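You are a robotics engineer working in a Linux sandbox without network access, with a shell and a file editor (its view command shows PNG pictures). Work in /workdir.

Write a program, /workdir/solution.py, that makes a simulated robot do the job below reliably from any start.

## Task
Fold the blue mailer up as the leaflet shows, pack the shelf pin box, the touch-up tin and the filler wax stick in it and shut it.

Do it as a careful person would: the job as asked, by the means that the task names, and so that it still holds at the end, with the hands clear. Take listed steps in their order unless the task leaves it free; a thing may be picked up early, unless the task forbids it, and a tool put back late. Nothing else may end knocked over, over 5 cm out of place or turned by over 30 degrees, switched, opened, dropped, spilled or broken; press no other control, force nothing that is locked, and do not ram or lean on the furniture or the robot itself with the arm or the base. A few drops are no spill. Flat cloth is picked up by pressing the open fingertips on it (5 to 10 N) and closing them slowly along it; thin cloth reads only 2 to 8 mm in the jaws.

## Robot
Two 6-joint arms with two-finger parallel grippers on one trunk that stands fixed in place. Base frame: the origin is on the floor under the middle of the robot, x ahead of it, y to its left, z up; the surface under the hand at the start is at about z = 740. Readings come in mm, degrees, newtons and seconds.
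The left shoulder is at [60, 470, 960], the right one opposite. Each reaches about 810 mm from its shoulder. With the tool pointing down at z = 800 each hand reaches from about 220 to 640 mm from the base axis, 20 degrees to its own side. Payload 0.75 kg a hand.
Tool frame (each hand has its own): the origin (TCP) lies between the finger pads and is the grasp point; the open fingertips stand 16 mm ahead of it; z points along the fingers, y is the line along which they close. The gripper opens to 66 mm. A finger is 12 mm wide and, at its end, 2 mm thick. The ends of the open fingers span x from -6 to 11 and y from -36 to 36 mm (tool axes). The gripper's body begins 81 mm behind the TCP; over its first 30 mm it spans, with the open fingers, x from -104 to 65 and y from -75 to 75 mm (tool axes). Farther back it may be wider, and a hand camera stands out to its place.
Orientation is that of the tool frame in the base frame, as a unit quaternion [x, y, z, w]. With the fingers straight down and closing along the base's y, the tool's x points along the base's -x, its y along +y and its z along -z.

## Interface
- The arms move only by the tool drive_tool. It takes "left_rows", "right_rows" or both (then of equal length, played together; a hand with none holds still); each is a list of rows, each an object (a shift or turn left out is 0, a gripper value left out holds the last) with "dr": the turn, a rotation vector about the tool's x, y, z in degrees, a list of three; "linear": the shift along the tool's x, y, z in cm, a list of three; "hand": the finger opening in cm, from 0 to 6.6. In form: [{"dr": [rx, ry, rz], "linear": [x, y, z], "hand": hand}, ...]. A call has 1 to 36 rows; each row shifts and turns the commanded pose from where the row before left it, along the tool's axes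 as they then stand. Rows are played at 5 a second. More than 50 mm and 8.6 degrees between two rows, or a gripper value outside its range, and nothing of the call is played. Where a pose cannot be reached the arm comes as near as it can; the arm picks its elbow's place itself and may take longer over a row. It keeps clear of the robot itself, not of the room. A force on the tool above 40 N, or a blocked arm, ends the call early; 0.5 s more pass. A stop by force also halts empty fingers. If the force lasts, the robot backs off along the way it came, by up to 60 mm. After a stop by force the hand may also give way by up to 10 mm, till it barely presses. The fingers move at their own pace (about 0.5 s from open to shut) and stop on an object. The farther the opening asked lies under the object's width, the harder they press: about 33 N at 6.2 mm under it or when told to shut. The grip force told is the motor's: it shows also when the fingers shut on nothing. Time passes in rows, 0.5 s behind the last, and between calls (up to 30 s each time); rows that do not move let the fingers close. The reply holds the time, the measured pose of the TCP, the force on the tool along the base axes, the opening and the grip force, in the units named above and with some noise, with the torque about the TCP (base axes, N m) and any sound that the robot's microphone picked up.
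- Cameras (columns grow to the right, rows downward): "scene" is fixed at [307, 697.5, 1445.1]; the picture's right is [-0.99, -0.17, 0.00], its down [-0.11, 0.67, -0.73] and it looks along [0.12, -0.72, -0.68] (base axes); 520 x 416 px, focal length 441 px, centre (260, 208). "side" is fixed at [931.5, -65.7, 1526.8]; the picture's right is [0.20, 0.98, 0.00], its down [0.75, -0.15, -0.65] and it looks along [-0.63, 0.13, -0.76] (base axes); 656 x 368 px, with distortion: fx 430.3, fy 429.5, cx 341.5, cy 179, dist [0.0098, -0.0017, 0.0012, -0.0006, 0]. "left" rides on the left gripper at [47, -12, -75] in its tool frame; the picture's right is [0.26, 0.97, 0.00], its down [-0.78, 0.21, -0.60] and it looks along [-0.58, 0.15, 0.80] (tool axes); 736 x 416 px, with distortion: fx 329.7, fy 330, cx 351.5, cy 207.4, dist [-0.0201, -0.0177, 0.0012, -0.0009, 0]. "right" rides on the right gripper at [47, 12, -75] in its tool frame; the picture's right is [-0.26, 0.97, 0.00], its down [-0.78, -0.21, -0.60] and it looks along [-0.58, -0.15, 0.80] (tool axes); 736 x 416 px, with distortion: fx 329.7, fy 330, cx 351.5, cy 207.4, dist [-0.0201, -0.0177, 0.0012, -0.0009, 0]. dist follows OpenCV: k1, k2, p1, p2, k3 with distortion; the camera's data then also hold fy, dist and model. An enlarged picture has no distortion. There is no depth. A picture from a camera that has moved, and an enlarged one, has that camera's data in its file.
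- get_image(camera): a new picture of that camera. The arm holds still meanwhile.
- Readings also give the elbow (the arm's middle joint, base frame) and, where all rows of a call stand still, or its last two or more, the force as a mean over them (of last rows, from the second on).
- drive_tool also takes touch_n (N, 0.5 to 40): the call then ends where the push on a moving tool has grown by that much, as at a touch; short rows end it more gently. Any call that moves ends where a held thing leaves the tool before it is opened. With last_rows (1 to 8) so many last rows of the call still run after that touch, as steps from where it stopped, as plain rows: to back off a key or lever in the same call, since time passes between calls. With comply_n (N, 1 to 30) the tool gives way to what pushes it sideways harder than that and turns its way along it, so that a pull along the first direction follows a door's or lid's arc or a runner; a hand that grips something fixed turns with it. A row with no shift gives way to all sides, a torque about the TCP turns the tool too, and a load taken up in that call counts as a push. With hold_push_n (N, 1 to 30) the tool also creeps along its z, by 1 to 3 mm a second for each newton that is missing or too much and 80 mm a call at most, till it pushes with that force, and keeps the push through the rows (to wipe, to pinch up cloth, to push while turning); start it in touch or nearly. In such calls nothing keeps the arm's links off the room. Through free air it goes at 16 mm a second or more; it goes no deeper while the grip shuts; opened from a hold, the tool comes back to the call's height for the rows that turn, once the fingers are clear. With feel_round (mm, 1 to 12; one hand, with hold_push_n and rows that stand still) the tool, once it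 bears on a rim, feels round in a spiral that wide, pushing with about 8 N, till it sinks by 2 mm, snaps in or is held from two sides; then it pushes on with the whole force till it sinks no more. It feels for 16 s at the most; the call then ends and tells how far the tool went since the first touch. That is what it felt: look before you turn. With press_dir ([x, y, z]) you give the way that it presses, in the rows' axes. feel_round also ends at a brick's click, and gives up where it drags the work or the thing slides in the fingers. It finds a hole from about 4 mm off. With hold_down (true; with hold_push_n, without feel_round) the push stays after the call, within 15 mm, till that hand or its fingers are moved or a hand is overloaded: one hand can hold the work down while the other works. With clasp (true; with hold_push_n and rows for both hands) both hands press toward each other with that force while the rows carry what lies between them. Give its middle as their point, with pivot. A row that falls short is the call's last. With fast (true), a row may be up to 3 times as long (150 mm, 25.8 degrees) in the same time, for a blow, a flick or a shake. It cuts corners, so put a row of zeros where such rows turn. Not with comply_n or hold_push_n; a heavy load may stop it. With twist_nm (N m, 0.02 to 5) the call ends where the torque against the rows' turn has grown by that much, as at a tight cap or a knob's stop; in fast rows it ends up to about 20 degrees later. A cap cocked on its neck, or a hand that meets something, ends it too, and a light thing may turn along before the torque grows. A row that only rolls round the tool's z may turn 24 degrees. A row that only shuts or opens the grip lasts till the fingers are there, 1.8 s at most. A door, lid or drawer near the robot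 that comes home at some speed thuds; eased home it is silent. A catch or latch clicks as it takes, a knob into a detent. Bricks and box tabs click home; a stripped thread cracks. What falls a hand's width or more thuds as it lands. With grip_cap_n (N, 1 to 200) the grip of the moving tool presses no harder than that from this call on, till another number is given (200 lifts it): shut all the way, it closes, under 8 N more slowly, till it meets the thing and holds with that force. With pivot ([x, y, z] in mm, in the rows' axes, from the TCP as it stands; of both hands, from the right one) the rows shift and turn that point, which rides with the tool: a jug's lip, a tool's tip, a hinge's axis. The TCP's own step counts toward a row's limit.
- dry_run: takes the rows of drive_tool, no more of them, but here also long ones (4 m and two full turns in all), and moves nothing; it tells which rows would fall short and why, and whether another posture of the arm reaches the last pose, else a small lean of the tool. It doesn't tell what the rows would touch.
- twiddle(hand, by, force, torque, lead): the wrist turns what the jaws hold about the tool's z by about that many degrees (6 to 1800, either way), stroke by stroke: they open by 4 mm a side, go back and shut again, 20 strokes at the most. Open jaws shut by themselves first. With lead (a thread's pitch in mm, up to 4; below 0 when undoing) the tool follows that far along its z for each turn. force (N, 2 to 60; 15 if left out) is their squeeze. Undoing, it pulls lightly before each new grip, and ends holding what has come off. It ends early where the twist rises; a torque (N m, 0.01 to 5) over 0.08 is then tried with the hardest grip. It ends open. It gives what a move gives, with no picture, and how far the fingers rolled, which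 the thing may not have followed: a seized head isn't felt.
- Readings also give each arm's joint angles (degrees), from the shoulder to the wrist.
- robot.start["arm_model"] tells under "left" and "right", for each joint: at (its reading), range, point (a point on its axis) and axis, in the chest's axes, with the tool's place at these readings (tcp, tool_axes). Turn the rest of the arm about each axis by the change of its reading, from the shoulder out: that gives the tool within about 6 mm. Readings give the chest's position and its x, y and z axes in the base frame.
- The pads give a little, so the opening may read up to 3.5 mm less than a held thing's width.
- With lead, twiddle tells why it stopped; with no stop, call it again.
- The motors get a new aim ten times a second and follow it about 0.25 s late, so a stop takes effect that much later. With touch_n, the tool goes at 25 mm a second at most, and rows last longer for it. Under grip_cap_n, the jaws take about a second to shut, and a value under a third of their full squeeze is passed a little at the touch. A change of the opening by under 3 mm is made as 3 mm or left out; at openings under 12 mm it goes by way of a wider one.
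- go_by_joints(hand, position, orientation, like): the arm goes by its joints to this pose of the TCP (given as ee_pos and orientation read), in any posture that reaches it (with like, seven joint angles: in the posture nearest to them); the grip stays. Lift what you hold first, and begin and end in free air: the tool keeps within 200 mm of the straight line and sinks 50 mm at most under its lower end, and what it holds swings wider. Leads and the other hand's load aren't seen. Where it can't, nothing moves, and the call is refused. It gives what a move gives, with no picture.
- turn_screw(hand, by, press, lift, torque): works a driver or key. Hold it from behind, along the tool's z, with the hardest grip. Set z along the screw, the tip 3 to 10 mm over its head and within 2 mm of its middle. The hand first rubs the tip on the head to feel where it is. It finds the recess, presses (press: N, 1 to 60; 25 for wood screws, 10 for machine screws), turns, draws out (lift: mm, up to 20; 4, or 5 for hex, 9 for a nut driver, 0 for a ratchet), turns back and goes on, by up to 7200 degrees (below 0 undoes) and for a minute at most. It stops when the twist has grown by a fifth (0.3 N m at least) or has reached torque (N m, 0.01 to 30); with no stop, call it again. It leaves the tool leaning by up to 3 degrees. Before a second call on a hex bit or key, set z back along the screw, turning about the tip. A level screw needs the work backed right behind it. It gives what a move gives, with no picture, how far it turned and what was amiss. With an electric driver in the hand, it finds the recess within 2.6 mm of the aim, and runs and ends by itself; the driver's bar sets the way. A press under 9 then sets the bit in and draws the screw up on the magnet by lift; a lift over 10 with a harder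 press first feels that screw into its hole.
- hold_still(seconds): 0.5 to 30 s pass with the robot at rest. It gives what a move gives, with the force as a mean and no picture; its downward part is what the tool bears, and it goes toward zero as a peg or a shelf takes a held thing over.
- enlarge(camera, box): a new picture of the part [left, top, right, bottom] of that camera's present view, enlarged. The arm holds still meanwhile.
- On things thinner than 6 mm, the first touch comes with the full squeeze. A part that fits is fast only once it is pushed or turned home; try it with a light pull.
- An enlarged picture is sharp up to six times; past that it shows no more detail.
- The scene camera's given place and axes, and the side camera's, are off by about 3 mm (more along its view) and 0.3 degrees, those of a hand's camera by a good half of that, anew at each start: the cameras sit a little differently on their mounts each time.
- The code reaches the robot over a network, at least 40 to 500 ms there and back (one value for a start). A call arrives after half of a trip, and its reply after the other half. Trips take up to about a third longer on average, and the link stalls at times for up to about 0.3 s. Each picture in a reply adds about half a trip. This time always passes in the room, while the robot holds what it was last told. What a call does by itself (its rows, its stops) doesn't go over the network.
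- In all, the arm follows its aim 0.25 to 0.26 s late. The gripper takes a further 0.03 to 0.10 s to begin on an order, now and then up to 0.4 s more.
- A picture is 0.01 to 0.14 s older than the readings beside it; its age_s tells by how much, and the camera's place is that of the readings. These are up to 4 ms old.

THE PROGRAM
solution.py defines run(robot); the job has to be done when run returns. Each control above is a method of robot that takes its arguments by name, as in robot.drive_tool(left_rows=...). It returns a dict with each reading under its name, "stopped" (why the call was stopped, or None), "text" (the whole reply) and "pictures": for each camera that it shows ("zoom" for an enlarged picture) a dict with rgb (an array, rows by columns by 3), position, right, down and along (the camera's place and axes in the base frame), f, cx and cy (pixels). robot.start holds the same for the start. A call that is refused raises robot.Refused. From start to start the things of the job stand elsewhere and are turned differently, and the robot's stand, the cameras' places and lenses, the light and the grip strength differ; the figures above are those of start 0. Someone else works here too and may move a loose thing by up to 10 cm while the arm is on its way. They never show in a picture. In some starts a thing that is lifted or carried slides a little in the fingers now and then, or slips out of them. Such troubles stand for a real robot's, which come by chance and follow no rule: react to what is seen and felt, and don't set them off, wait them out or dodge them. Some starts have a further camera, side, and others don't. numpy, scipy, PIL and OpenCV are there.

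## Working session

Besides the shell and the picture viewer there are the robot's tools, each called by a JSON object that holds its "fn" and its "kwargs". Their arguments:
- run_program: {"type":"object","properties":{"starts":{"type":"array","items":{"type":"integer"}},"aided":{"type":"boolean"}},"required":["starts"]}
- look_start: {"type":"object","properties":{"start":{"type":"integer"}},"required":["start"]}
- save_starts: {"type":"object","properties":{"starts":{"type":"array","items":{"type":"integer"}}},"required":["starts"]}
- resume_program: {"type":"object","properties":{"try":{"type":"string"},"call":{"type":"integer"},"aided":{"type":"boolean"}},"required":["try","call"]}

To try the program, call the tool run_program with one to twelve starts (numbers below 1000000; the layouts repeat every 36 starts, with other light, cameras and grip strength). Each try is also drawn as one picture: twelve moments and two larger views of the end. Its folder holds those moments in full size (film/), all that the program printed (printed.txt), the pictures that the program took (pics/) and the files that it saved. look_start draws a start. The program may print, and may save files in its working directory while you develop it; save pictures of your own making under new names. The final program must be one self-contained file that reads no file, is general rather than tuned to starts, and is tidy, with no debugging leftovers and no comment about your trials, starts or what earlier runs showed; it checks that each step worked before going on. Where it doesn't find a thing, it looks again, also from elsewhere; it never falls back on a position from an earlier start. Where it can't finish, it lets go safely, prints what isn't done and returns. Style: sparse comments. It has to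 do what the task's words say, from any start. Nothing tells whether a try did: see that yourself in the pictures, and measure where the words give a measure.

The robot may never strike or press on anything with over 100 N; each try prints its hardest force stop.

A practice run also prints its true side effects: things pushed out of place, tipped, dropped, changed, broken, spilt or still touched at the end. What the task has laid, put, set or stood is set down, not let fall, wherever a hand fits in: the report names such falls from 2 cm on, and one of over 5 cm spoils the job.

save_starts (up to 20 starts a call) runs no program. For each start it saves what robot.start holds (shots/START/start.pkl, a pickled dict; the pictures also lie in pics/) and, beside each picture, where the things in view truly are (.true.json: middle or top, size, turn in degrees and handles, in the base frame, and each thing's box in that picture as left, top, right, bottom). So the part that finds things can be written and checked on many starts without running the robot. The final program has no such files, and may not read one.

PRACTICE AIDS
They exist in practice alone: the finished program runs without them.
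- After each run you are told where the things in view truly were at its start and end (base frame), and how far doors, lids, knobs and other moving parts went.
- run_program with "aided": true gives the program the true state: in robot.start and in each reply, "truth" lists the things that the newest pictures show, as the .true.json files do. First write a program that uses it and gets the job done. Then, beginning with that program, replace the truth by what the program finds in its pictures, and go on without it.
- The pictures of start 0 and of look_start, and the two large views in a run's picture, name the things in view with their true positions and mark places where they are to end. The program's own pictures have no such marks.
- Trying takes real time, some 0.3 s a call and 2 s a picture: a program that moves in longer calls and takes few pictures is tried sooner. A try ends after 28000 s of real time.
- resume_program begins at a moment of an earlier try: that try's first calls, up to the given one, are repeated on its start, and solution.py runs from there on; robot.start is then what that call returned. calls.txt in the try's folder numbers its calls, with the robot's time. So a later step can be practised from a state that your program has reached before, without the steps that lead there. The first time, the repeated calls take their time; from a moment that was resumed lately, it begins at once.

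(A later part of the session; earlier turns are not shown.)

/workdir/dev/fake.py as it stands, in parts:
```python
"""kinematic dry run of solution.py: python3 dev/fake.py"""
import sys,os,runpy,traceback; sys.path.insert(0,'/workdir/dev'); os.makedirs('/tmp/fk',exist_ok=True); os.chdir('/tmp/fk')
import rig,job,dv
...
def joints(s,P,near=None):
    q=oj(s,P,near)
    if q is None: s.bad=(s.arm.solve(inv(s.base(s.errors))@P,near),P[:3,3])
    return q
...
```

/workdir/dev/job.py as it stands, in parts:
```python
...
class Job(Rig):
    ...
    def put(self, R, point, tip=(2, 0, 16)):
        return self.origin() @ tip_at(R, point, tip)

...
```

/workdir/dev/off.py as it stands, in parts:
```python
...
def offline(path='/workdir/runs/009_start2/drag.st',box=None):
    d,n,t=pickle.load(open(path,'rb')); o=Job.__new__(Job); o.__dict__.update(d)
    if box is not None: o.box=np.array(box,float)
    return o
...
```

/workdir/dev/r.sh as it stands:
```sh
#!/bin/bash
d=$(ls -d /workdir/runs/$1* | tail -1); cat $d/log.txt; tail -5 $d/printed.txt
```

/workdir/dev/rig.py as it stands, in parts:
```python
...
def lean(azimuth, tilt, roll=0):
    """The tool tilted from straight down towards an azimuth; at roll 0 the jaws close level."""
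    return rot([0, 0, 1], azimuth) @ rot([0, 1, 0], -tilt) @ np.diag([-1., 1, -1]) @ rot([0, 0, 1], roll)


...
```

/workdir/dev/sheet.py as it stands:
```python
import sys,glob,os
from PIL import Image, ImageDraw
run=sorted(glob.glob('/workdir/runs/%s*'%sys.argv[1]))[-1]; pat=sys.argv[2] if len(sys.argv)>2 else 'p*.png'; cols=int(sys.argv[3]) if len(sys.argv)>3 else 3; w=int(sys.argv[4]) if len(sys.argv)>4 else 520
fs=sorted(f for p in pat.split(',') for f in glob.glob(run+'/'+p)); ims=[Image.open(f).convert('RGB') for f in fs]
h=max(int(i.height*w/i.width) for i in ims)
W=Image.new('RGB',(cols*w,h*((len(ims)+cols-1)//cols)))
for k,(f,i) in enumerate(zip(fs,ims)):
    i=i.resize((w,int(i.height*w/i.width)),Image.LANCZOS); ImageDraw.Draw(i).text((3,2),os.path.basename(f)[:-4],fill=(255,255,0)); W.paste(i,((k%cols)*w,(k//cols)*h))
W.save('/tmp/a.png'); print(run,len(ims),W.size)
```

```bash
cd /workdir; cat dev/core.py
```

```text
import cv2
import numpy as np
from scipy.ndimage import gaussian_filter, map_coordinates
from scipy.spatial import ConvexHull
from scipy.spatial.transform import Rotation

inv, norm = np.linalg.inv, np.linalg.norm
HANDS = ('left', 'right')
SIGN = {'left': 1, 'right': -1}


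def vec(*a):
    return np.array(a, float)


def unit(v):
    return np.asarray(v, float) / norm(v)


def spin(w):
    return cv2.Rodrigues(np.asarray(w, float))[0]


def rot(axis, deg):
    return spin(unit(axis) * np.radians(deg))


def rotvec(R):
    return Rotation.from_matrix(R).as_rotvec()


def frame(R, p):
    M = np.eye(4)
    M[:3, :3], M[:3, 3] = R, p
    return M


def about(axis, point, deg):
    R = rot(axis, deg)
    return frame(R, point - R @ point)


def apply(M, X):
    return np.asarray(X, float) @ M[:3, :3].T + M[:3, 3]


# ---------------------------------------------------------------- the blank
# Blank axes: u towards the lid, v to the left, w up; origin under the middle of the floor panel.

def blank_panels():
    def both(half):
        return half + [(u, -v) for u, v in half[::-1]]

    notch = [(-115.3 + 10.6 * np.sin(a), 10.8 * np.cos(a)) for a in np.radians([0, 30, 60, 85])]
    corner = [(255.7 + 19 * np.sin(a), 58.7 + 19 * np.cos(a)) for a in np.radians([0, 22, 45, 68, 90])]
    ear = [(57.3, 90), (57.3, 137), (60.3, 140.2), (97.3, 140.2), (111.7, 115.3), (113.3, 90)]
    wing = [(117.7, 82), (121, 92.7), (125.7, 101), (133.3, 111), (143.3, 121), (162, 134.3),
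            (194.7, 134.3), (213, 82)]
    table = [('floor', None, (0, 0), (1, 0), both([(-54, 93.3), (54, 93.3)]), []),
             ('front', 'floor', (-54, 0), (0, 1), both([(-54, 91), (-115.3, 91)] + notch), range(1, 10)),
             ('back', 'floor', (54, 0), (0, -1), both([(54, 91), (114.8, 91)]), []),
             ('lid', 'back', (114.8, 0), (0, -1), both([(114.8, 83.2), (219.1, 83.2)]), []),
             ('tuck', 'lid', (219.1, 0), (0, -1), both([(219.1, 77.7)] + corner), range(11))]
    for hand, s in SIGN.items():
        side = [('front ear', 'front', 90, [(-u, v) for u, v in ear], range(5)),
                ('back ear', 'back', 90, ear, range(5)),
                ('wing', 'lid', 82, wing, range(7)),
                ('outer', 'floor', 93.3, [(-55.6, 93.3), (-55.6, 154.3), (55.6, 154.3), (55.6, 93.3)], [0, 2]),
                ('top', hand + ' outer', 154.3, [(-51.7, 154.3), (-51.7, 161.1), (51.7, 161.1), (51.7, 154.3)], []),
                ('inner', hand + ' top', 161.1,
                 [(-51.7, 161.1), (-48.7, 220.7), (48.7, 220.7), (51.7, 161.1)], range(3))]
        for name, parent, v0, outline, cut in side:
            table.append((hand + ' ' + name, parent, (0, s * v0), (s, 0), [(u, s * v) for u, v in outline], cut))
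    return table


class Blank:
    """Rigid panels on hinges, with points along their cut edges."""

    def __init__(self):
        table = blank_panels()
        self.names = [t[0] for t in table]
        self.index = {n: i for i, n in enumerate(self.names)}
        self.parent = [self.index.get(t[1], -1) for t in table]
        self.pivot = np.array([(*t[2], 1.5) for t in table])
        self.axis = np.array([(*t[3], 0.) for t in table])
        self.outline = [np.array(t[4], float) for t in table]
        self.sides = [ConvexHull(o).equations for o in self.outline]
        self.moved_by = np.eye(len(table), dtype=bool)
        for i, p in enumerate(self.parent[1:], 1):
            self.moved_by[i] |= self.moved_by[p]
        cuts = []
        for i, (o, t) in enumerate(zip(self.outline, table)):
            turn = np.sign(np.sum(o[:, 0] * np.roll(o[:, 1], -1) - o[:, 1] * np.roll(o[:, 0], -1)))
            cuts += [(i, o[k], o[k + 1], turn) for k in t[5]]
        for su in (1, -1):
            for sv in (1, -1):
                o = np.array([(17, 84.7), (39.7, 84.7), (39.7, 89.3), (17, 89.3)]) * (su, sv)
                cuts += [(0, o[k], o[(k + 1) % 4], -su * sv) for k in range(4)]
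        rows = []
        for i, a, b, turn in cuts:
            along, length = unit(b - a), norm(b - a)
            n = max(1, round(length / 4))
            for s in (np.arange(n) + 0.5) / n:
                rows.append((i, *(a + s * (b - a)), along[1] * turn, -along[0] * turn))
        rows = np.array(rows)
        self.panel, self.point, self.out = rows[:, 0].astype(int), rows[:, 1:3], rows[:, 3:]

    def frames(self, pose, angles):
        F = [frame(rot([0, 0, 1], pose[3]), pose[:3])]
        for i in range(1, len(self.names)):
            F.append(F[self.parent[i]] @ about(self.axis[i], self.pivot[i], angles[i]))
        return np.array(F)

    def hits(self, F, eye, X):
        """Where the rays from eye through X meet each panel (1 is at X, inf is a miss)."""
        t = np.full((len(F), len(X)), np.inf)
        for i, M in enumerate(F):
            e, d = apply(inv(M), eye), (X - eye) @ M[:3, :3]
            with np.errstate(divide='ignore', invalid='ignore'):
                s = (1.5 - e[2]) / d[:, 2]
                q = e[:2] + s[:, None] * d[:, :2]
                inside = (q @ self.sides[i][:, :2].T + self.sides[i][:, 2]).max(1) < 0
            t[i] = np.where(inside & (s > 0), s, np.inf)
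        return t


BLANK = Blank()


# ---------------------------------------------------------------- the arms

def cuboid(x0, x1, y0, y1, z0, z1):
    return np.array([(x, y, z) for x in (x0, x1) for y in (y0, y1) for z in (z0, z1)], float)


def gripper_parts(gap):
    """Corner points of the gripper's convex parts, in tool axes."""
    sections = [(16, -4, 8, -1, 2), (-36, -24, 24, 4, 23), (-54, -31, 28, 6, 26), (-73, -19, 17, 8, 26)]
    parts = [np.array([(x, s * (gap / 2 + y), z) for z, x0, x1, y0, y1 in sections
                       for x in (x0, x1) for y in (y0, y1)], float) for s in (1, -1)]
    return parts + [cuboid(-42, 16, -76, 76, -100, -73), cuboid(-42, 22, -25, 25, -200, -100),
                    cuboid(-108, -42, -23, 23, -125, -85), cuboid(16, 65, -25, 25, -100, -70)]


class Arm:
    def __init__(self, model, chest):
        used = [i for i, a in enumerate(model['axis']) if norm(a) > 0.5]
        self.used = used
        self.zero = np.array(model['at'], float)[used]
        self.range = np.array(model['range'], float)[used]
        self.point = np.array(model['point'], float)[used] + chest
        self.axis = np.array([unit(model['axis'][i]) for i in used])
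        U, _, V = np.linalg.svd(np.array(model['tool_axes'], float).T)
        self.tool = frame(U @ V, np.array(model['tcp']) + chest)

    def chain(self, q):
        """The tool's pose and the joints' axes and places."""
        M, axes, points = np.eye(4), [], []
        for a, p, turn in zip(self.axis, self.point, q - self.zero):
            axes.append(M[:3, :3] @ a)
            points.append(apply(M, p))
            M = M @ about(a, p, turn)
        return M @ self.tool, np.array(axes), np.array(points)

    def solve(self, P, q=None):
        """Joint angles for the pose P (the nearest to q, if given) and the miss in mm."""
        fresh = q is None
        q = np.array(self.zero if fresh else q, float)
        for _ in range(60):
            M, axes, points = self.chain(q)
            e = np.r_[P[:3, 3] - M[:3, 3], 200 * rotvec(P[:3, :3] @ M[:3, :3].T)]
            if norm(e) < 0.02:
                break
            J = np.hstack([np.cross(axes, M[:3, 3] - points), 200 * axes]).T
            step = np.degrees(np.linalg.solve(J.T @ J + 30 * np.eye(6), J.T @ e))
            q += step / max(1, abs(step).max() / 20)
            q[2] = max(q[2], self.range[2, 0] + 14)
        if fresh:
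            if q[4] < 0:
                q[3:] = q[3] + 180, -q[4], q[5] + 180
            return self.solve(P, (q + 180) % 360 - 180)
        return q, norm(e)

    def weight_torque(self, q):
        M, axes, p = self.chain(q)
        masses = [(1, 0.8, 0.3 * p[1] + 0.7 * p[2]), (2, 0.3, (p[2] + p[3]) / 2), (3, 0.4, (p[3] + p[4]) / 2),
                  (5, 0.96, apply(M, [-15, 0, -95]))]
        torque = np.zeros(6)
        for last, mass, centre in masses:
            k = slice(last + 1)
            torque[k] += np.sum(axes[k] * np.cross(centre - p[k], [0, 0, -0.00981 * mass]), 1)
        return torque


# ---------------------------------------------------------------- pictures

class View:
    def __init__(self, picture):
        U, _, V = np.linalg.svd(np.array([picture[k] for k in ('right', 'down', 'along')], float).T)
        self.pose = frame(U @ V, picture['position'])
        self.f = vec(picture['f'], picture.get('fy', picture['f']))
        self.centre = vec(picture['cx'], picture['cy']) - 0.5
        self.dist = np.array(picture.get('dist', np.zeros(5)), float)
        self.rgb = gaussian_filter(np.asarray(picture['rgb'], np.float32), (0.7, 0.7, 0))
        self.size = vec(*self.rgb.shape[1::-1])
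        red, green, blue = np.moveaxis(self.rgb, 2, 0)
        self.blue = blue - red
        self.hue = self.blue / (red + green + blue + 30)
        self.slope = np.gradient(self.blue)[::-1]
        self.hidden = np.zeros(self.blue.shape, np.uint8)

    def project(self, X):
        c = (X - self.pose[:3, 3]) @ self.pose[:3, :3]
        p = np.clip(c[..., :2] / np.maximum(c[..., 2:], 1), -40, 40)
        k1, k2, p1, p2, _ = self.dist
        x, y = p[..., 0], p[..., 1]
        r2 = np.minimum(x * x + y * y, 2.2)
        k = 1 + k1 * r2 + k2 * r2 * r2
        p = np.stack([x * k + 2 * p1 * x * y + p2 * (r2 + 2 * x * x),
                      y * k + 2 * p2 * x * y + p1 * (r2 + 2 * y * y)], -1)
        return p * self.f + self.centre

    def depth(self, X):
        return (X - self.pose[:3, 3]) @ self.pose[:3, 2]

    def sample(self, image, p, order=1):
        return map_coordinates(image, [p[..., 1], p[..., 0]], order=order, mode='nearest')

    def hide(self, parts, margin):
        mask = np.zeros_like(self.hidden)
        for X in parts:
            d = self.depth(X) - 8
            front, behind = X[d > 0], X[d <= 0]
            if len(front):
                s = (d[d > 0, None] / (d[d > 0, None] - d[d <= 0]))[..., None]
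                X = np.vstack([front, (front[:, None] * (1 - s) + behind * s).reshape(-1, 3)])
                cv2.fillConvexPoly(mask, cv2.convexHull(self.project(X).astype(np.int32)), 1)
        self.hidden |= cv2.dilate(mask, np.ones((2 * margin + 1,) * 2, np.uint8))

    def shows(self, p):
        return np.all((p > 2) & (p < self.size - 3), -1) & (self.sample(self.hidden, p, 0) == 0)


def edge_points(view, F):
    """The blank's cut edges that should show as blue against something else."""
    eye, M = view.pose[:3, 3], F[BLANK.panel]
    face = np.einsum('ni,ni->n', M[:, :3, 2], eye - M[:, :3, 3]) - 1.5
    local = np.c_[BLANK.point, np.where(face > 0, 3., 0.)]
    X = np.einsum('nij,nj->ni', M[:, :3, :3], local) + M[:, :3, 3]
    out = np.einsum('nij,nj->ni', M[:, :3, :2], BLANK.out)
    p, dist = view.project(X), norm(eye - X, axis=1)
    along = view.project(X + np.cross(M[:, :3, 2], out)) - p
    n = np.c_[along[:, 1], -along[:, 0]] / (norm(along, axis=1)[:, None] + 1e-9)
    n *= np.sign(np.sum(n * (view.project(X + out) - p), 1))[:, None]
    keep = np.flatnonzero(view.shows(p) & (view.depth(X) > 30) & (abs(face) > 0.15 * dist))
    X, out, p, n, dist, panel = X[keep], out[keep], p[keep], n[keep], dist[keep], BLANK.panel[keep]
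    own = (panel, np.arange(len(X)))
    t = BLANK.hits(F, eye, X - out)
    t[own] = np.inf
    seen = t.min(0, initial=np.inf) > 1 - 2 / dist
    t = BLANK.hits(F, eye, X + 3 * out)
    t[own] = np.inf
    seen &= t.min(0, initial=np.inf) > 1 - 2 / dist
    clear = np.isinf(t.min(0, initial=np.inf))
    rim = 3 * np.sum(out * (eye - X), 1) / dist * view.f[0] / dist
    use = seen & (clear | (rim > 1.5))
    return X[use], p[use], n[use], panel[use]


def find_edges(view, p, n, reach):
    """How far along n the blue ends, and whether it does."""
    s = np.arange(-reach - 3, reach + 3.1, 0.5)
    q = p[:, None] + s[:, None] * n[:, None]
    gx, gy = (view.sample(g, q) for g in view.slope)
    fall = -(gx * n[:, :1] + gy * n[:, 1:])
    hue, shown = view.sample(view.hue, q), view.shows(q)
    inner, outer = np.roll(hue, 5, 1), np.minimum(np.roll(hue, -2, 1), np.roll(hue, -4, 1))
    good = (inner > 0.1) & (outer < 0.75 * inner) & (fall > 0.9 * np.hypot(gx, gy)) & (fall > 2.5)
    good &= (fall >= np.roll(fall, 1, 1)) & (fall > np.roll(fall, -1, 1)) & (abs(s) <= reach)
    good &= np.roll(shown, 5, 1) & np.roll(shown, -5, 1)
    score = np.where(good, np.minimum(fall, 10) / (1 + (1.5 * s / reach) ** 2), 0)
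    k, i = np.clip(score.argmax(1), 1, len(s) - 2), np.arange(len(p))
    a, b, c = fall[i, k - 1], fall[i, k], fall[i, k + 1]
    return s[k] + 0.25 * (c - a) / np.maximum(2 * b - a - c, 1e-6), score[i, k] > 0


def edge_gradient(view, X, p, n):
    """Pixels along n for each mm that X moves along the base axes."""
    return np.stack([np.sum((view.project(X + 0.1 * e) - p) * n, 1) / 0.1 for e in np.eye(3)], 1)


def shifted(M, twist):
    return frame(spin(twist[3:]) @ M[:3, :3], M[:3, 3] + twist[:3])
```

```bash
cd /workdir; cat dev/rig.py
```

```text
from core import *

TABLE = 740.
OPEN = 66.
BENCH = cuboid(-250, 172, -620, 620, 770, 833)


class Stuck(Exception):
    pass


def lean(azimuth, tilt, roll=0):
    """The tool tilted from straight down towards an azimuth; at roll 0 the jaws close level."""
    return rot([0, 0, 1], azimuth) @ rot([0, 1, 0], -tilt) @ np.diag([-1., 1, -1]) @ rot([0, 0, 1], roll)


def tip_at(R, point, tip=(2, 0, 16)):
    return frame(R, np.asarray(point, float) - R @ np.asarray(tip, float))


def blend(A, B, t):
    return frame(A[:3, :3] @ spin(t * rotvec(A[:3, :3].T @ B[:3, :3])), (1 - t) * A[:3, 3] + t * B[:3, 3])


def strides(A, B, mm, degrees):
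    D = inv(A) @ B
    return max(1, int(np.ceil(max(norm(D[:3, 3]) / mm, np.degrees(norm(rotvec(D[:3, :3]))) / degrees))))


class Hand:
    """One arm: its calibration, and the command that makes its soft joints go where they should."""

    STIFFNESS = vec(2.7, 4, 3.9, 1, 2.5, 0.5)
    PRIOR = np.r_[np.full(6, 2.5), 7, 5, 4, np.full(3, 0.003), np.full(3, 2), np.full(3, 0.003)]

    def __init__(self, name, start):
        self.name, self.sign = name, SIGN[name]
        self.arm = Arm(start['arm_model'][name], np.array(start['chest position'], float))
        self.errors = np.zeros(18)
        self.play = np.array([vec(0.17, 1.15, 0.53, 0.3, 0.3, 0.3), vec(0, 0.17, 0.09, 0.3, 0.3, 0)])
        self.samples = []
        self.grip, self.push = OPEN, np.zeros(3)
        self.read(start)
        self.forget()

    def read(self, reply):
        self.reading = frame(Rotation.from_quat(reply[self.name + '_orientation']).as_matrix(),
                             reply[self.name + '_ee_pos'])
        self.q = self.arm.solve(self.reading, np.array(reply[self.name + '_joint angles'])[self.arm.used])[0]
        self.gap = reply[self.name + '_finger_gap']
        self.force = np.array(reply[self.name + '_wrist_force'], float)

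    def forget(self):
        self.aim, self.drift, self.push = self.q.copy(), np.zeros(6), np.zeros(3)
        self.command = self.reading.copy()

    def base(self, errors):
        foot = frame(np.eye(3), self.arm.point[0])
        return shifted(foot, errors[6:12]) @ inv(foot)

    def pose(self, q=None, errors=None):
        errors = self.errors if errors is None else errors
        return self.base(errors) @ self.arm.chain((self.q if q is None else q) + errors[:6])[0]

    def camera(self, q, given, errors=None):
        errors = self.errors if errors is None else errors
        return self.pose(q, errors) @ shifted(inv(self.arm.chain(q)[0]) @ given, errors[12:])

    def joints(self, P, near=None):
        q, miss = self.arm.solve(inv(self.base(self.errors)) @ P, None if near is None else near + self.errors[:6])
        q = q - self.errors[:6]
        if miss > 0.5 or q[4] < 6 or np.any(q < self.arm.range[:, 0] + 2) or np.any(q > self.arm.range[:, 1] - 2):
            return None
        return q

    def reaches(self, *poses):
        q = None
        for P in poses:
            q = self.joints(P, q)
            if q is None:
                return False
        return True

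    def parts(self, q=None, gap=None):
        q = self.q if q is None else q
        M, axes, p = self.arm.chain(q + self.errors[:6])
        parts = [apply(M, X) for X in gripper_parts(self.gap if gap is None else gap)]
        for a, b, across in ((p[5], p[4], axes[4]), (p[4], p[2], axes[2]), (p[2], p[1], axes[1]),
                             (p[1], p[1] - [0, 0, 120], axes[1])):
            along = unit(b - a)
            link = frame(np.c_[across, np.cross(along, across), along], a)
            parts.append(apply(link, cuboid(-38, 38, -38, 38, 0, norm(b - a) + 25)))
        return [apply(self.base(self.errors), X) for X in parts]

    def lead(self, q, push):
        """Takes q as the new aim and gives the command, which leads it by friction, sag and push."""
        self.drift = np.clip(self.drift + (q - self.aim) / 0.12, -1, 1)
        self.aim, self.push = q, push
        M, axes, points = self.arm.chain(q)
        torque = np.cross(axes, apply(M, [0, 0, 16]) - points) @ push / 1000
        drag, load = self.resistance(q)
        return self.arm.chain(q + self.play[0] * drag + self.play[1] * load + torque / self.STIFFNESS)[0]

    def resistance(self, q):
        load = -self.arm.weight_torque(q)
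        return self.drift * np.r_[1, 0.25 + 0.1 * abs(load[1]), 1, 1, 1, 1], load

    def learn_play(self):
        lag = self.arm.solve(self.command, self.q)[0] - self.q
        self.samples.append((abs(self.drift) == 1, *self.resistance(self.q), lag))
        moved, drag, load, lag = map(np.array, zip(*self.samples))
        for j in range(6):
            A, b = np.c_[drag[:, j], load[:, j]][moved[:, j]], lag[moved[:, j], j]
            self.play[:, j] += np.linalg.solve(A.T @ A + np.diag([2, 10]), A.T @ (b - A @ self.play[:, j]))


class Rig:
    """Both arms and the cameras."""

    def __init__(self, robot):
        self.robot = robot
        self.hands = {name: Hand(name, robot.start) for name in HANDS}
        self.left, self.right = self.hands.values()
        self.fixed = {name: View(p) for name, p in robot.start['pictures'].items() if name not in HANDS}
        self.heard = ''

    def other(self, hand):
        return self.right if hand is self.left else self.left

    def call(self, name, **arguments):
        reply = getattr(self.robot, name)(**arguments)
        if 'left_ee_pos' in reply:
            for hand in self.hands.values():
                hand.read(reply)
        self.heard += ''.join(line for line in reply['text'].lower().splitlines() if 'click' in line)
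        return reply

    def play(self, tracks, **options):
        """tracks: for each hand a list of (joint angles, push, grip), all of one length."""
        rows = {hand: [] for hand in tracks}
        for steps in zip(*tracks.values()):
            ends = {hand: (hand.command, hand.lead(q, push)) for hand, (q, push, _) in zip(tracks, steps)}
            n = max(strides(*pair, 48, 8.2) for pair in ends.values())
            for (hand, (A, B)), (_, _, grip) in zip(ends.items(), steps):
                for k in range(n):
                    D = inv(blend(A, B, k / n)) @ blend(A, B, (k + 1) / n)
                    row = {'linear': (D[:3, 3] / 10).tolist(), 'dr': np.degrees(rotvec(D[:3, :3])).tolist()}
                    if grip != hand.grip:
                        row['hand'] = float(np.clip(grip, 0, OPEN)) / 10
                    rows[hand].append(row)
                    hand.grip = grip
                hand.command = B
        for k in range(0, len(rows[hand]), 36):
            reply = self.call('drive_tool', **{h.name + '_rows': r[k:k + 36] for h, r in rows.items()}, **options)
            if reply['stopped']:
                for hand in tracks:
                    hand.forget()
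                raise Stuck(reply['stopped'])
        return reply

    def track(self, hand, poses, grip=None, push=None, speed=20):
        """Straight lines through the poses; grip and push may be given for each of them."""
        n = len(poses)
        grips = np.broadcast_to(hand.grip if grip is None else grip, n)
        pushes = np.broadcast_to(np.zeros(3) if push is None else push, (n, 3))
        q, A, g0, f0, steps = hand.aim, hand.pose(hand.aim), hand.grip, hand.push, []
        for B, g1, f1 in zip(poses, grips, pushes):
            m = max(strides(A, B, speed, min(7, speed / 3)), int(norm(f1 - f0) / 6))
            for t in np.arange(1, m + 1) / m:
                q = hand.joints(blend(A, B, t), q)
                if q is None:
                    raise Stuck('the %s hand does not reach' % hand.name)
                steps.append((q, f0 + t * (f1 - f0), g0 + t * (g1 - g0) if np.ndim(grip) else g1))
            A, g0, f0 = B, g1, f1
        return steps

    def move(self, hand, *poses, grip=None, push=None, speed=20, **options):
        return self.play({hand: self.track(hand, poses, grip, push, speed)}, **options)

    def swing(self, hand, P, grip=None):
        """Through free air, joint by joint."""
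        q = hand.joints(P)
        if q is None:
            raise Stuck('the %s hand does not reach' % hand.name)
        n = int(max(strides(hand.pose(hand.aim), P, 35, 7), abs(q - hand.aim).max() / 7)) + 1
        t = np.r_[np.arange(1, n) / n, 1 - 0.3 / n, 1]
        grip = hand.grip if grip is None else grip
        return self.play({hand: [(hand.aim + s * (q - hand.aim), np.zeros(3), grip) for s in t]})

    def set_grip(self, hand, grip, **options):
        return self.play({hand: [(hand.aim, hand.push, grip)]}, **options)

    def reset(self, hand):
        """Makes the commanded pose known again; the hand has to be in free air."""
        self.call('go_by_joints', hand=hand.name, position=hand.command[:3, 3].tolist(),
                  orientation=Rotation.from_matrix(hand.command[:3, :3]).as_quat().tolist())

    def mask(self, view, name, target):
        far = view.depth(target) + 60
        parts = [X for hand in self.hands.values() for k, X in enumerate(hand.parts())
                 if view.depth(X).min() < far and (hand.name != name or k < 2)]
        if name in self.fixed and view.pose[0, 3] < 172:
            parts.append(BENCH)
        view.hide(parts, 3)
        view.name = name
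        return view

    def hand_view(self, hand, target):
        view = View(self.call('get_image', camera=hand.name)['pictures'][hand.name])
        view.q, view.given = hand.q.copy(), view.pose
        view.pose = hand.camera(view.q, view.given)
        return self.mask(view, hand.name, target)

    def fixed_view(self, name, target, radius):
        whole = self.fixed[name]
        p, r = whole.project(target), radius * whole.f[0] / whole.depth(target)
        low, high = np.clip(p - r, 0, whole.size), np.clip(p + r, 0, whole.size)
        if np.any(high - low < 12):
            return None
        view = View(self.call('enlarge', camera=name, box=[int(v) for v in (*low, *high)])['pictures']['zoom'])
        view.pose = whole.pose.copy()
        return self.mask(view, name, target)


# ---------------------------------------------------------------- finding and following the blank

def top_view(view, image, centre, half, step, z):
    g = np.arange(-half, half + step / 2, step)
    X = np.stack(np.broadcast_arrays(centre[0] + g[:, None], centre[1] + g, z), -1)
    p = view.project(X)
    return view.sample(image, p), view.shows(p) & (view.depth(X) > 30)


def search_blank(views):
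    """The flat blank's place and turn, roughly, and how well it matches (1 at best)."""
    step, half, reach, centre = 5, 650, 300, (400, 50)
    vote = weight = 0
    for view in views:
        hue, seen = top_view(view, view.hue, centre, half, step, TABLE + 3)
        vote, weight = vote + seen * np.clip((hue - 0.12) / 0.05, -1, 1), weight + seen
    vote = (vote / np.maximum(weight, 1)).astype(np.float32)
    best = (-np.inf, None)
    for yaw in range(-180, 180, 3):
        shape = np.zeros((2 * reach // step + 1,) * 2, np.uint8)
        for outline in BLANK.outline:
            p = (outline @ rot([0, 0, 1], yaw)[:2, :2].T + reach) / step
            cv2.fillPoly(shape, [np.round(p[:, ::-1] * 16).astype(np.int32)], 1, shift=4)
        template = 2. * shape - cv2.dilate(shape, np.ones((9, 9), np.uint8))
        score = cv2.matchTemplate(vote, template.astype(np.float32), cv2.TM_CCORR) / abs(template).sum()
        i, j = np.unravel_index(score.argmax(), score.shape)
        if score[i, j] > best[0]:
            best = score[i, j], vec(centre[0] + i * step + reach - half, centre[1] + j * step + reach - half, TABLE, yaw)
    return best[1], best[0]


class Fit:
    """Fits the box's pose, its hinge angles and the cameras' poses to the blue edges in some views."""

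    def __init__(self, views, pose, angles, pose_sd, angle_sd, camera_sd, reaches):
        n = len(angles)
        sd = np.r_[pose_sd, pose_sd, 0, pose_sd / 3, angle_sd, np.tile(np.repeat(camera_sd, 3), len(views))]
        prior = np.diag(1 / np.maximum(sd, 1e-5) ** 2)
        cameras, x = [view.pose for view in views], np.zeros(len(sd))
        for reach in reaches:
            F = BLANK.frames(pose + x[:4], angles + x[4:4 + n])
            axes = np.einsum('nij,nj->ni', F[:, :3, :3], BLANK.axis)
            pivots = np.einsum('nij,nj->ni', F[:, :3, :3], BLANK.pivot) + F[:, :3, 3]
            axes[0], pivots[0] = (0, 0, 1), F[0, :3, 3]
            J, d, found, panels, scale = [], [], [], [], []
            for k, view in enumerate(views):
                X, p, normal, panel = edge_points(view, F)
                px = float(np.clip(reach * view.f[0] / norm(F[0, :3, 3] - view.pose[:3, 3]), 2.5, 45))
                offset, ok = find_edges(view, p, normal, px)
                g = edge_gradient(view, X, p, normal)
                turns = np.einsum('nji,ni->nj', np.cross(axes, X[:, None] - pivots), g) * np.radians(1)
                turns *= BLANK.moved_by[panel]
                rows = np.zeros((len(X), len(sd)))
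                rows[:, :3], rows[:, 3], rows[:, 5:4 + n] = g, turns[:, 0], turns[:, 1:]
                rows[:, 4 + n + 6 * k:10 + n + 6 * k] = -np.c_[g, np.cross(X - view.pose[:3, 3], g)]
                for store, part in zip((J, d, found, panels, scale), (rows, offset, ok, panel, np.full(len(X), px))):
                    store.append(part)
            J, d, found, panels, scale = map(np.concatenate, (J, d, found, panels, scale))
            dx = np.zeros(len(sd))
            for share in (1, 0.6, 0.35, 0.35):
                w = found / (1 + ((d - J @ dx) / (share * scale)) ** 2) ** 2 / np.maximum(1, scale / 3) ** 2
                self.information = J.T @ (J * w[:, None])
                dx = np.linalg.solve(self.information + prior, J.T @ (w * d) - prior @ x)
            x += dx
            for view, camera, twist in zip(views, cameras, x[4 + n:].reshape(-1, 6)):
                view.pose = shifted(camera, twist)
        self.pose, self.angles = pose + x[:4], angles + x[4:4 + n]
        self.sd = np.sqrt(np.diag(inv(self.information + prior)))
        self.matched = np.bincount(panels[found & (abs(d - J @ dx) < 0.5 * scale)], minlength=n)
        self.expected = np.bincount(panels, minlength=n)
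        self.share = self.matched.sum() / max(self.expected.sum(), 1)


FLAT = np.zeros(len(BLANK.names))


def locate_camera(view, pose, camera_sd):
    fit = Fit([view], pose, FLAT, 0, FLAT, camera_sd, (25, 20, 14, 10, 7, 5, 3, 2, 2, 2))
    return fit.information[-6:, -6:] if fit.matched.sum() > 70 and fit.share > 0.55 else None


def calibrate(hand, sightings):
    """Joint offsets and the places of the arm's foot and camera, from views of the flat blank."""
    def misses(errors):
        rows = []
        for view, _ in sightings:
            C = hand.camera(view.q, view.given, errors)
            rows.append(np.r_[C[:3, 3] - view.pose[:3, 3], rotvec(C[:3, :3] @ view.pose[:3, :3].T)])
        return np.array(rows)

    floor = np.diag(np.repeat([0.25, 0.001], 3) ** 2)
    weights = np.array([inv(inv(H + np.diag(np.repeat([1e-4, 1], 3))) + floor) for _, H in sightings])
    trust = np.ones(len(sightings))
    for _ in range(5):
        r = misses(hand.errors)
        J = np.stack([(misses(hand.errors + 0.01 * e) - r) / 0.01 for e in np.diag(hand.PRIOR)], -1)
        A = np.einsum('n,nia,nij->naj', trust, J, weights)
        step = np.linalg.solve(np.einsum('naj,njb->ab', A, J) + np.eye(18),
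                               -np.einsum('naj,nj->a', A, r) - hand.errors / hand.PRIOR)
        hand.errors = hand.errors + step * hand.PRIOR
        r = r + J @ step
        trust = 1 / (1 + np.einsum('ni,nij,nj->n', r, weights, r) / 40)
    return trust
```

{"fn": "resume_program", "kwargs": {"try": "009_start2", "call": 59, "aided": true}}

```text
start 2: the program ran to its end; ended at 221 s after 38 calls; force stops 0; side effects: sp box is still touched; sp box right side is still touched; picture: runs/021_start2/film.png
truly, at the start (base frame, mm): blue mailer middle [355.0, 51.0, 741.0], turned -98.0 degrees; shelf pin box middle [428.0, 408.0, 749.0], turned -58.0 degrees; blue mailer inside top [359.0, 51.0, 743.0], turned -98.0 degrees; touch-up tin middle [602.0, 251.0, 749.0], turned -122.0 degrees; filler wax stick middle [445.0, -258.0, 748.0], turned -22.0 degrees; blue mailer right outer wall middle [338.0, -71.0, 741.0], turned to -0.0 degrees (shut 90.0, open 0.0); blue mailer right wall top middle [333.0, -105.0, 741.0], turned to 0.0 degrees (shut 90.0, open 0.0); blue mailer right back ear middle [421.0, -73.0, 741.0], turned to 0.0 degrees (shut 90.0, open 0.0); blue mailer right front ear middle [257.0, -50.0, 741.0], turned to -0.0 degrees (shut 90.0, open 0.0); blue mailer right inner wall middle [328.0, -138.0, 741.0], turned to 0.0 degrees (shut 90.0, open 0.0); blue mailer left inner wall middle [381.0, 241.0, 741.0], turned to 0.0 degrees (shut 90.0, open 0.0); blue mailer back wall middle [439.0, 40.0, 741.0], turned to -0.0 degrees (shut 90.0, open 0.0); blue mailer left wall top middle [376.0, 208.0, 741.0], turned to 0.0 degrees (shut 90.0, open 0.0); blue mailer front wall middle [271.0, 63.0, 741.0], turned to 0.0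 degrees (shut 90.0, open 0.0); blue mailer right lid wing middle [506.0, -75.0, 741.0], turned to 0.0 degrees (shut 90.0, open 0.0); blue mailer left outer wall middle [372.0, 174.0, 741.0], turned to -0.0 degrees (shut 90.0, open 0.0)
truly, at the end (base frame, mm): blue mailer middle [340.0, -21.0, 742.0], turned -98.0 degrees; shelf pin box middle [428.0, 408.0, 749.0], turned -58.0 degrees; blue mailer inside top [344.0, -21.0, 743.0], turned -98.0 degrees; touch-up tin middle [602.0, 251.0, 749.0], turned -122.0 degrees; filler wax stick middle [445.0, -258.0, 748.0], turned -22.0 degrees; blue mailer right outer wall middle [324.0, -144.0, 741.0], turned to 0.0 degrees (shut 90.0, open 0.0); blue mailer right wall top middle [319.0, -177.0, 741.0], turned to 0.0 degrees (shut 90.0, open 0.0); blue mailer right front ear middle [243.0, -122.0, 742.0], turned to 0.0 degrees (shut 90.0, open 0.0); blue mailer right inner wall middle [315.0, -210.0, 742.0], turned to -0.0 degrees (shut 90.0, open 0.0); blue mailer right back ear middle [407.0, -145.0, 742.0], turned to 0.1 degrees (shut 90.0, open 0.0); blue mailer front wall middle [257.0, -10.0, 742.0], turned to 0.1 degrees (shut 90.0, open 0.0); blue mailer left back ear middle [438.0, 81.0, 742.0], turned to 0.1 degrees (shut 90.0, open 0.0); blue mailer left outer wall middle [357.0, 102.0, 742.0], turned to -0.0 degrees (shut 90.0, open 0.0); blue mailer back wall middle [424.0, -32.0, 742.0], turned to 1.3 degrees (shut 90.0, open 0.0); blue mailer left wall top middle [361.0, 136.0, 742.0], turned to -0.0 degrees (shut 90.0, open 0.0); blue mailer left inner wall middle [365.0, 169.0, 742.0], turned to 0.0 degrees (shut 90.0, open 0.0)
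truly, parts that move: blue mailer right outer wall turns from 90 (shut) to 0 (open) degrees: -0 at the start, -0 to 0.1 on the way, 0 at the end; blue mailer right wall top turns from 90 (shut) to 0 (open) degrees: 0 at the start, 0 to 0 on the way, 0 at the end; blue mailer right back ear turns from 90 (shut) to 0 (open) degrees: 0 at the start, 0 to 0.1 on the way, 0.1 at the end; blue mailer right front ear turns from 90 (shut) to 0 (open) degrees: -0 at the start, -0 to -0 on the way, 0 at the end; blue mailer right inner wall turns from 90 (shut) to 0 (open) degrees: 0 at the start, 0 to 0 on the way, -0 at the end; blue mailer left inner wall turns from 90 (shut) to 0 (open) degrees: 0 at the start, 0 to 0 on the way, 0 at the end; blue mailer back wall turns from 90 (shut) to 0 (open) degrees: -0 at the start, -0 to 17 on the way, 1.3 at the end; blue mailer left wall top turns from 90 (shut) to 0 (open) degrees: 0 at the start, 0 to 0 on the way, -0 at the end
```

```bash
cd /workdir; dev/r.sh 021; python3 dev/sheet.py 021 'p*.png' 3 500
```

```text
66 down [174.9 138.   -0.9]
67 push [173.3 134.8  -1.1] [-12.1  17.1   2.8] T [351.0, 5.0, 742.0] -3.0 tilt0 
68 7 [173.4 133.8   5.7] T [351.0, 5.0, 742.0] -4.0 tilt0 lw=8
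69 15 [174.1 131.4  15.1] T [351.0, 5.0, 742.0] -4.0 tilt0 lw=18
70 25 [174.3 127.1  24.7] T [351.0, 5.0, 742.0] -4.0 tilt0 lw=30
71 35 [174.3 123.4  30.8] T [351.0, 5.0, 742.0] -4.0 tilt0 lw=38
72 42 [175.6 122.3  31.6] T [352.0, 6.0, 742.0] -4.0 tilt0 lw=39
73 under tip [189.1 125.3   1.5] F [-1.5 23.1  9.3] T [358.0, 4.0, 742.0] -6.0 tilt0 
78 hop tip [174.   94.9   3.5] F [-3.8  1.5  2.2] T [339.0, -21.0, 741.0] -7.0 tilt0 lw=2
78 STATE under
79 10 tip [173.8  91.4  22.6] F [11.4 -0.7 -6.7] T [339.0, -22.0, 741.0] -7.0 tilt0 back=4 lid=4 lw=10
80 25 tip [160.3  90.8  57.2] F [12.8 -1.8 -5.9] T [339.0, -22.0, 741.0] -8.0 tilt0 back=17 lid=8 lw=15
81 40 tip [135.7  83.8  85.6] F [ 9.2 -3.5 -3.9] T [340.0, -22.0, 741.0] -8.0 tilt0 back=1 lid=8? lw=13
82 55 tip [110.3  83.7 103.6] F [ 8.7 -4.1 -4.4] T [340.0, -22.0, 741.0] -8.0 tilt0 back=1 lid=8? lw=13
83 70 tip [ 80.   83.8 114.7] F [ 6.6 -4.2 -4.4] T [340.0, -22.0, 741.0] -8.0 tilt0 back=1 lid=8? lw=13?
85 back tip [142.7  84.   81.5] F [-7.9  4.2  1.7] T [340.0, -22.0, 741.0] -8.0 tilt0 back=1 lid=8? lw=13
85 STATE half
90 60 tip [100.7  77.3 107.8] F [ 8.9 -3.9 -4.2] T [340.0, -21.0, 742.0] -8.0 tilt0 back=1 lid=8? lw=13
91 80 tip [ 60.8  77.8 118. ] F [ 7.4 -4.1 -4.1] T [340.0, -21.0, 742.0] -8.0 tilt0 back=1 lid=8? lw=13?
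92 100 tip [ 18.6  78.  112.8] F [ 6.4 -3.9 -4.9] T [340.0, -21.0, 742.0] -8.0 tilt0 back=1 lid=8? lw=13?
93 112 tip [ -4.1  77.8 103.2] F [ 6.2 -3.  -4.7] T [340.0, -21.0, 742.0] -8.0 tilt0 back=1 lid=8? lw=13?
94 120 tip [-18.2  77.3  96.6] F [2.3 0.  2.6] T [340.0, -21.0, 742.0] -8.0 tilt0 back=1 lid=8? lw=13?
96 off tip [ 80.5  77.7 117.5] F [-7.   2.1  1.4] T [340.0, -21.0, 742.0] -8.0 tilt0 back=1 lid=8? lw=13?
97 STATE over
/workdir/runs/021_start2 5 (1500, 568)
```

View /tmp/a.png

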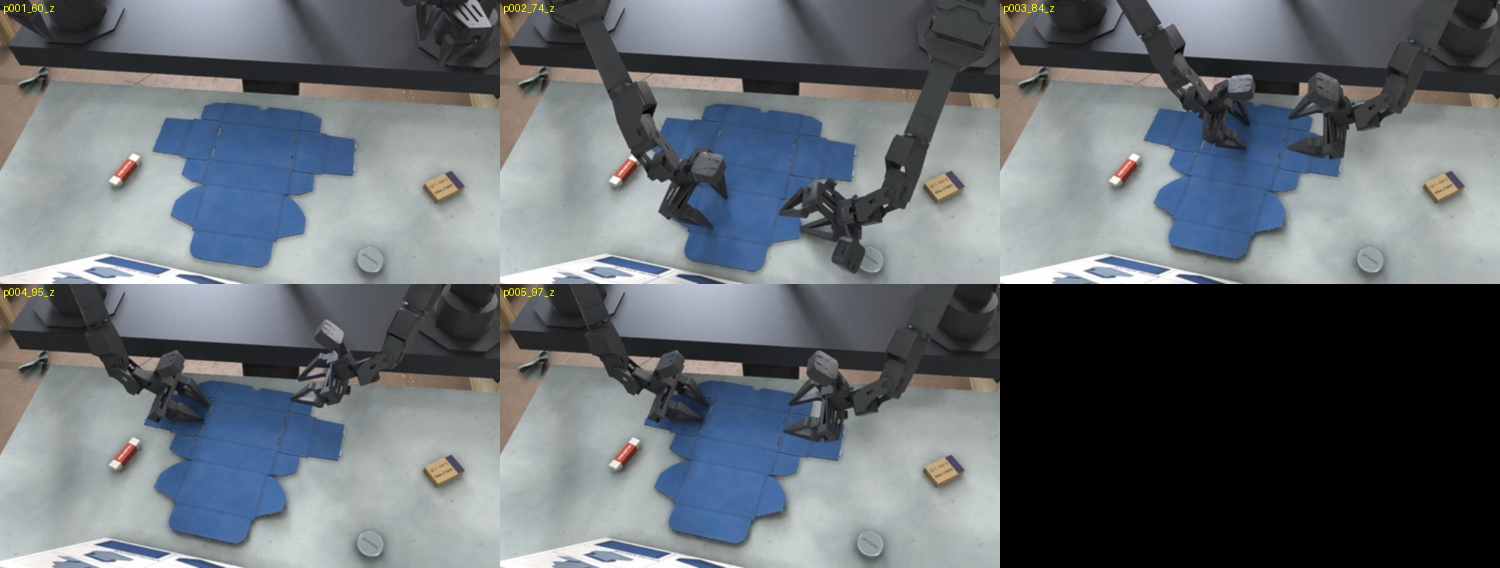

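```bash
cd /workdir; cat dev/off.py dev/fake.py
cat > /tmp/t.py <<'E'
import sys; sys.path.insert(0,'/workdir/dev')
from off import *
for box in ((345,0,740,0),(330,0,740,0),(345,40,740,0)):
  j=offline(box=vec(*box))
  for h in (j.left,j.right):
    for tilt in (0,10,20,35,45):
        out=[]
        for phi in (0,15,30,45,57):
            R=rot([0,1,0],phi)@lean(-90*h.sign,tilt)
            s=np.sign(R[0,1]); q=h.joints(j.put(R,[-42,0,3],(8 if tilt else 2,s*33,16)))
            out.append('-' if q is None else ','.join(str(int(x)) for x in q[[1,3,4,5]]))
        print(box[:2],h.name,tilt,out)
E
python3 /tmp/t.py
```

```text
import sys; sys.path.insert(0,'/workdir/dev')
import pickle
from job import *
np.set_printoptions(precision=1,suppress=True,linewidth=200)
def offline(path='/workdir/runs/009_start2/drag.st',box=None):
    d,n,t=pickle.load(open(path,'rb')); o=Job.__new__(Job); o.__dict__.update(d)
    if box is not None: o.box=np.array(box,float)
    return o
def _samples():
    out=[]
    for o,eq in zip(BLANK.outline,BLANK.sides):
        lo,hi=o.min(0),o.max(0); g=np.stack(np.meshgrid(np.arange(lo[0],hi[0],3),np.arange(lo[1],hi[1],3)),-1).reshape(-1,2)
        g=g[(g@eq[:,:2].T+eq[:,2]).max(1)<=0]
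        e=np.vstack([np.linspace(o[k-1],o[k],int(norm(o[k]-o[k-1])/2)+2) for k in range(len(o))]); g=np.vstack([g,e])
        out.append(np.vstack([np.c_[g,np.zeros(len(g))],np.c_[g,np.full(len(g),3.)]]))
    return out
SAMP=_samples(); PN=['f+','f-','rail','body','block','cam']
def A(**kw):
    a=FLAT.copy(); sh=[''.join(w[0] for w in n.split()) if ' ' in n else n for n in BLANK.names]
    for k,v in kw.items():
        for i,n in enumerate(sh):
            if n==k or (n[1:]==k and n[0] in 'lr' and n!='lid'): a[i]=v
    return a
def clear(P,gap,angles,lim=6,x=345,other=None):
    """P: tool pose in blank axes"""
    F=BLANK.frames(vec(0,0,0,0),angles); res=[]
    for pn,X in zip(PN,gripper_parts(gap)):
        W=apply(P,X); eq=ConvexHull(W).equations
        if W[:,2].min()<lim: res.append((pn,'table',W[:,2].min()))
        for n,M,S in zip(BLANK.names,F,SAMP):
            d=(apply(M,S)@eq[:,:3].T+eq[:,3]).max(1).min()
            if d<lim: res.append((pn,n,d))
        D=np.vstack([np.linspace(a,b,8) for a in W for b in W])
        d=np.maximum(D[:,0]+x-172,D[:,2]-93).min()
        if d<lim+6: res.append((pn,'bench',d))
        if other is not None:
            for qn,Y in zip(PN,gripper_parts(other[1])):
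                V=apply(other[0],Y); e2=ConvexHull(V).equations; D2=np.vstack([np.linspace(a,b,8) for a in V for b in V])
                d=min((D@e2[:,:3].T+e2[:,3]).max(1).min(),(D2@eq[:,:3].T+eq[:,3]).max(1).min())
                if d<lim+14: res.append((pn,'other '+qn,d))
    return '; '.join(f'{a}/{b} {d:.0f}' for a,b,d in res)
"""kinematic dry run of solution.py: python3 dev/fake.py"""
import sys,os,runpy,traceback; sys.path.insert(0,'/workdir/dev'); os.makedirs('/tmp/fk',exist_ok=True); os.chdir('/tmp/fk')
import rig,job,dv
from rig import *
class R:
    start={}; Refused=Exception
ext={}
def play(self,tracks,**o):
    for h,steps in tracks.items():
        for q,p,g in steps:
            e=ext.setdefault(h.name,[q.copy(),q.copy(),0]); e[0]=np.minimum(e[0],q); e[1]=np.maximum(e[1],q); e[2]=max(e[2],abs(q-h.aim).max())
            h.command=h.lead(q,p); h.q=q; h.grip=h.gap=g
    return {'stopped':None,'text':''}
rig.Rig.play=play; rig.Rig.fixed_view=lambda *a:None; rig.Rig.call=lambda *a,**k:{'stopped':None,'text':''}
class F: share=1; sd=np.zeros(30); matched=expected=np.ones(17)*20
job.Job.look=lambda *a,**k:F
dv.Spy.log=lambda *a:None; dv.Spy.save=lambda *a:None; dv.shot=lambda *a,**k:None; dv.FAKE.append(1)
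oj=rig.Hand.joints
def joints(s,P,near=None):
    q=oj(s,P,near)
    if q is None: s.bad=(s.arm.solve(inv(s.base(s.errors))@P,near),P[:3,3])
    return q
rig.Hand.joints=joints
try: runpy.run_path('/workdir/solution.py')['run'](R())
except Exception as e:
    tb=traceback.extract_tb(e.__traceback__); print('FAIL',repr(e))
    for f in tb[1:]:
        if 'rig.py' not in f.filename: print('  ',os.path.basename(f.filename),f.lineno,f.line[:130])
    t=e.__traceback__
    while t.tb_next: t=t.tb_next
    h=t.tb_frame.f_locals.get('hand')
    if h is not None and hasattr(h,'bad'): print(h.bad)
for k,e in ext.items(): print(k,e[0].round(),e[1].round(),'step',round(e[2],1))
(345, 0) left 0 ['47,0,59,-23', '52,14,72,-34', '61,25,88,-38', '-', '-']
(345, 0) left 10 ['43,6,45,-29', '47,21,59,-40', '55,32,75,-44', '66,41,93,-42', '-']
(345, 0) left 20 ['39,18,31,-41', '43,33,47,-51', '49,41,64,-53', '58,48,80,-50', '67,54,93,-45']
(345, 0) left 35 ['37,69,18,-93', '39,62,35,-80', '45,61,52,-72', '52,63,67,-65', '59,66,78,-58']
(345, 0) left 45 ['37,110,24,-135', '39,87,35,-106', '44,78,49,-89', '50,76,62,-77', '55,76,72,-69']
(345, 0) right 0 ['46,2,55,-23', '51,16,68,-34', '59,27,84,-40', '-', '-']
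(345, 0) right 10 ['42,8,41,-29', '46,24,55,-41', '53,34,72,-45', '63,42,88,-44', '-']
(345, 0) right 20 ['38,21,27,-41', '41,35,44,-52', '48,43,61,-54', '56,50,77,-52', '65,56,89,-48']
(345, 0) right 35 ['36,75,16,-97', '38,65,33,-83', '44,64,49,-75', '50,65,64,-67', '57,68,76,-61']
(345, 0) right 45 ['37,116,23,-140', '39,91,33,-109', '43,82,47,-92', '49,78,60,-80', '54,79,70,-71']
(330, 0) left 0 ['46,0,58,-22', '51,14,70,-33', '59,25,86,-38', '-', '-']
(330, 0) left 10 ['42,6,43,-27', '46,22,57,-39', '53,32,73,-44', '63,41,90,-43', '-']
(330, 0) left 20 ['38,18,29,-39', '42,33,45,-51', '48,42,62,-53', '56,48,78,-51', '65,54,90,-47']
(330, 0) left 35 ['36,72,17,-95', '38,64,34,-81', '43,63,50,-73', '50,64,65,-66', '57,67,77,-60']
(330, 0) left 45 ['37,115,23,-139', '39,90,34,-108', '43,81,47,-91', '48,78,61,-79', '54,78,71,-70']
(330, 0) right 0 ['45,2,54,-22', '49,16,66,-34', '57,27,81,-39', '-', '-']
(330, 0) right 10 ['41,8,40,-27', '44,24,54,-40', '51,34,69,-45', '60,43,86,-45', '-']
(330, 0) right 20 ['37,20,26,-40', '40,36,42,-52', '46,44,59,-55', '55,51,75,-53', '63,56,87,-49']
(330, 0) right 35 ['35,79,14,-100', '37,68,31,-84', '42,66,48,-76', '49,67,63,-68', '55,69,74,-62']
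(330, 0) right 45 ['36,121,22,-143', '38,95,32,-112', '42,84,45,-94', '47,80,59,-81', '53,80,69,-73']
(345, 40) left 0 ['41,0,52,-25', '46,14,66,-38', '53,24,82,-44', '64,33,99,-44', '-']
(345, 40) left 10 ['37,8,39,-32', '42,23,54,-45', '48,32,71,-49', '58,40,88,-49', '67,46,101,-45']
(345, 40) left 20 ['34,23,26,-48', '38,35,44,-57', '44,42,61,-59', '53,47,78,-56', '61,52,90,-52']
(345, 40) left 35 ['33,81,19,-108', '36,66,35,-89', '41,62,52,-79', '48,63,67,-71', '54,65,78,-64']
(345, 40) left 45 ['34,115,27,-144', '36,90,37,-114', '40,79,50,-96', '46,75,63,-83', '52,75,73,-74']
(345, 40) right 0 ['53,2,63,-22', '59,16,76,-31', '-', '-', '-']
(345, 40) right 10 ['48,7,47,-26', '52,22,61,-36', '60,33,77,-39', '-', '-']
(345, 40) right 20 ['43,17,32,-35', '47,32,48,-46', '54,42,64,-48', '63,50,80,-45', '-']
(345, 40) right 35 ['40,60,16,-80', '43,60,34,-73', '48,61,50,-67', '55,65,65,-61', '62,68,76,-54']
(345, 40) right 45 ['40,108,19,-129', '42,87,32,-100', '46,80,45,-85', '52,78,59,-73', '58,79,69,-65']
```

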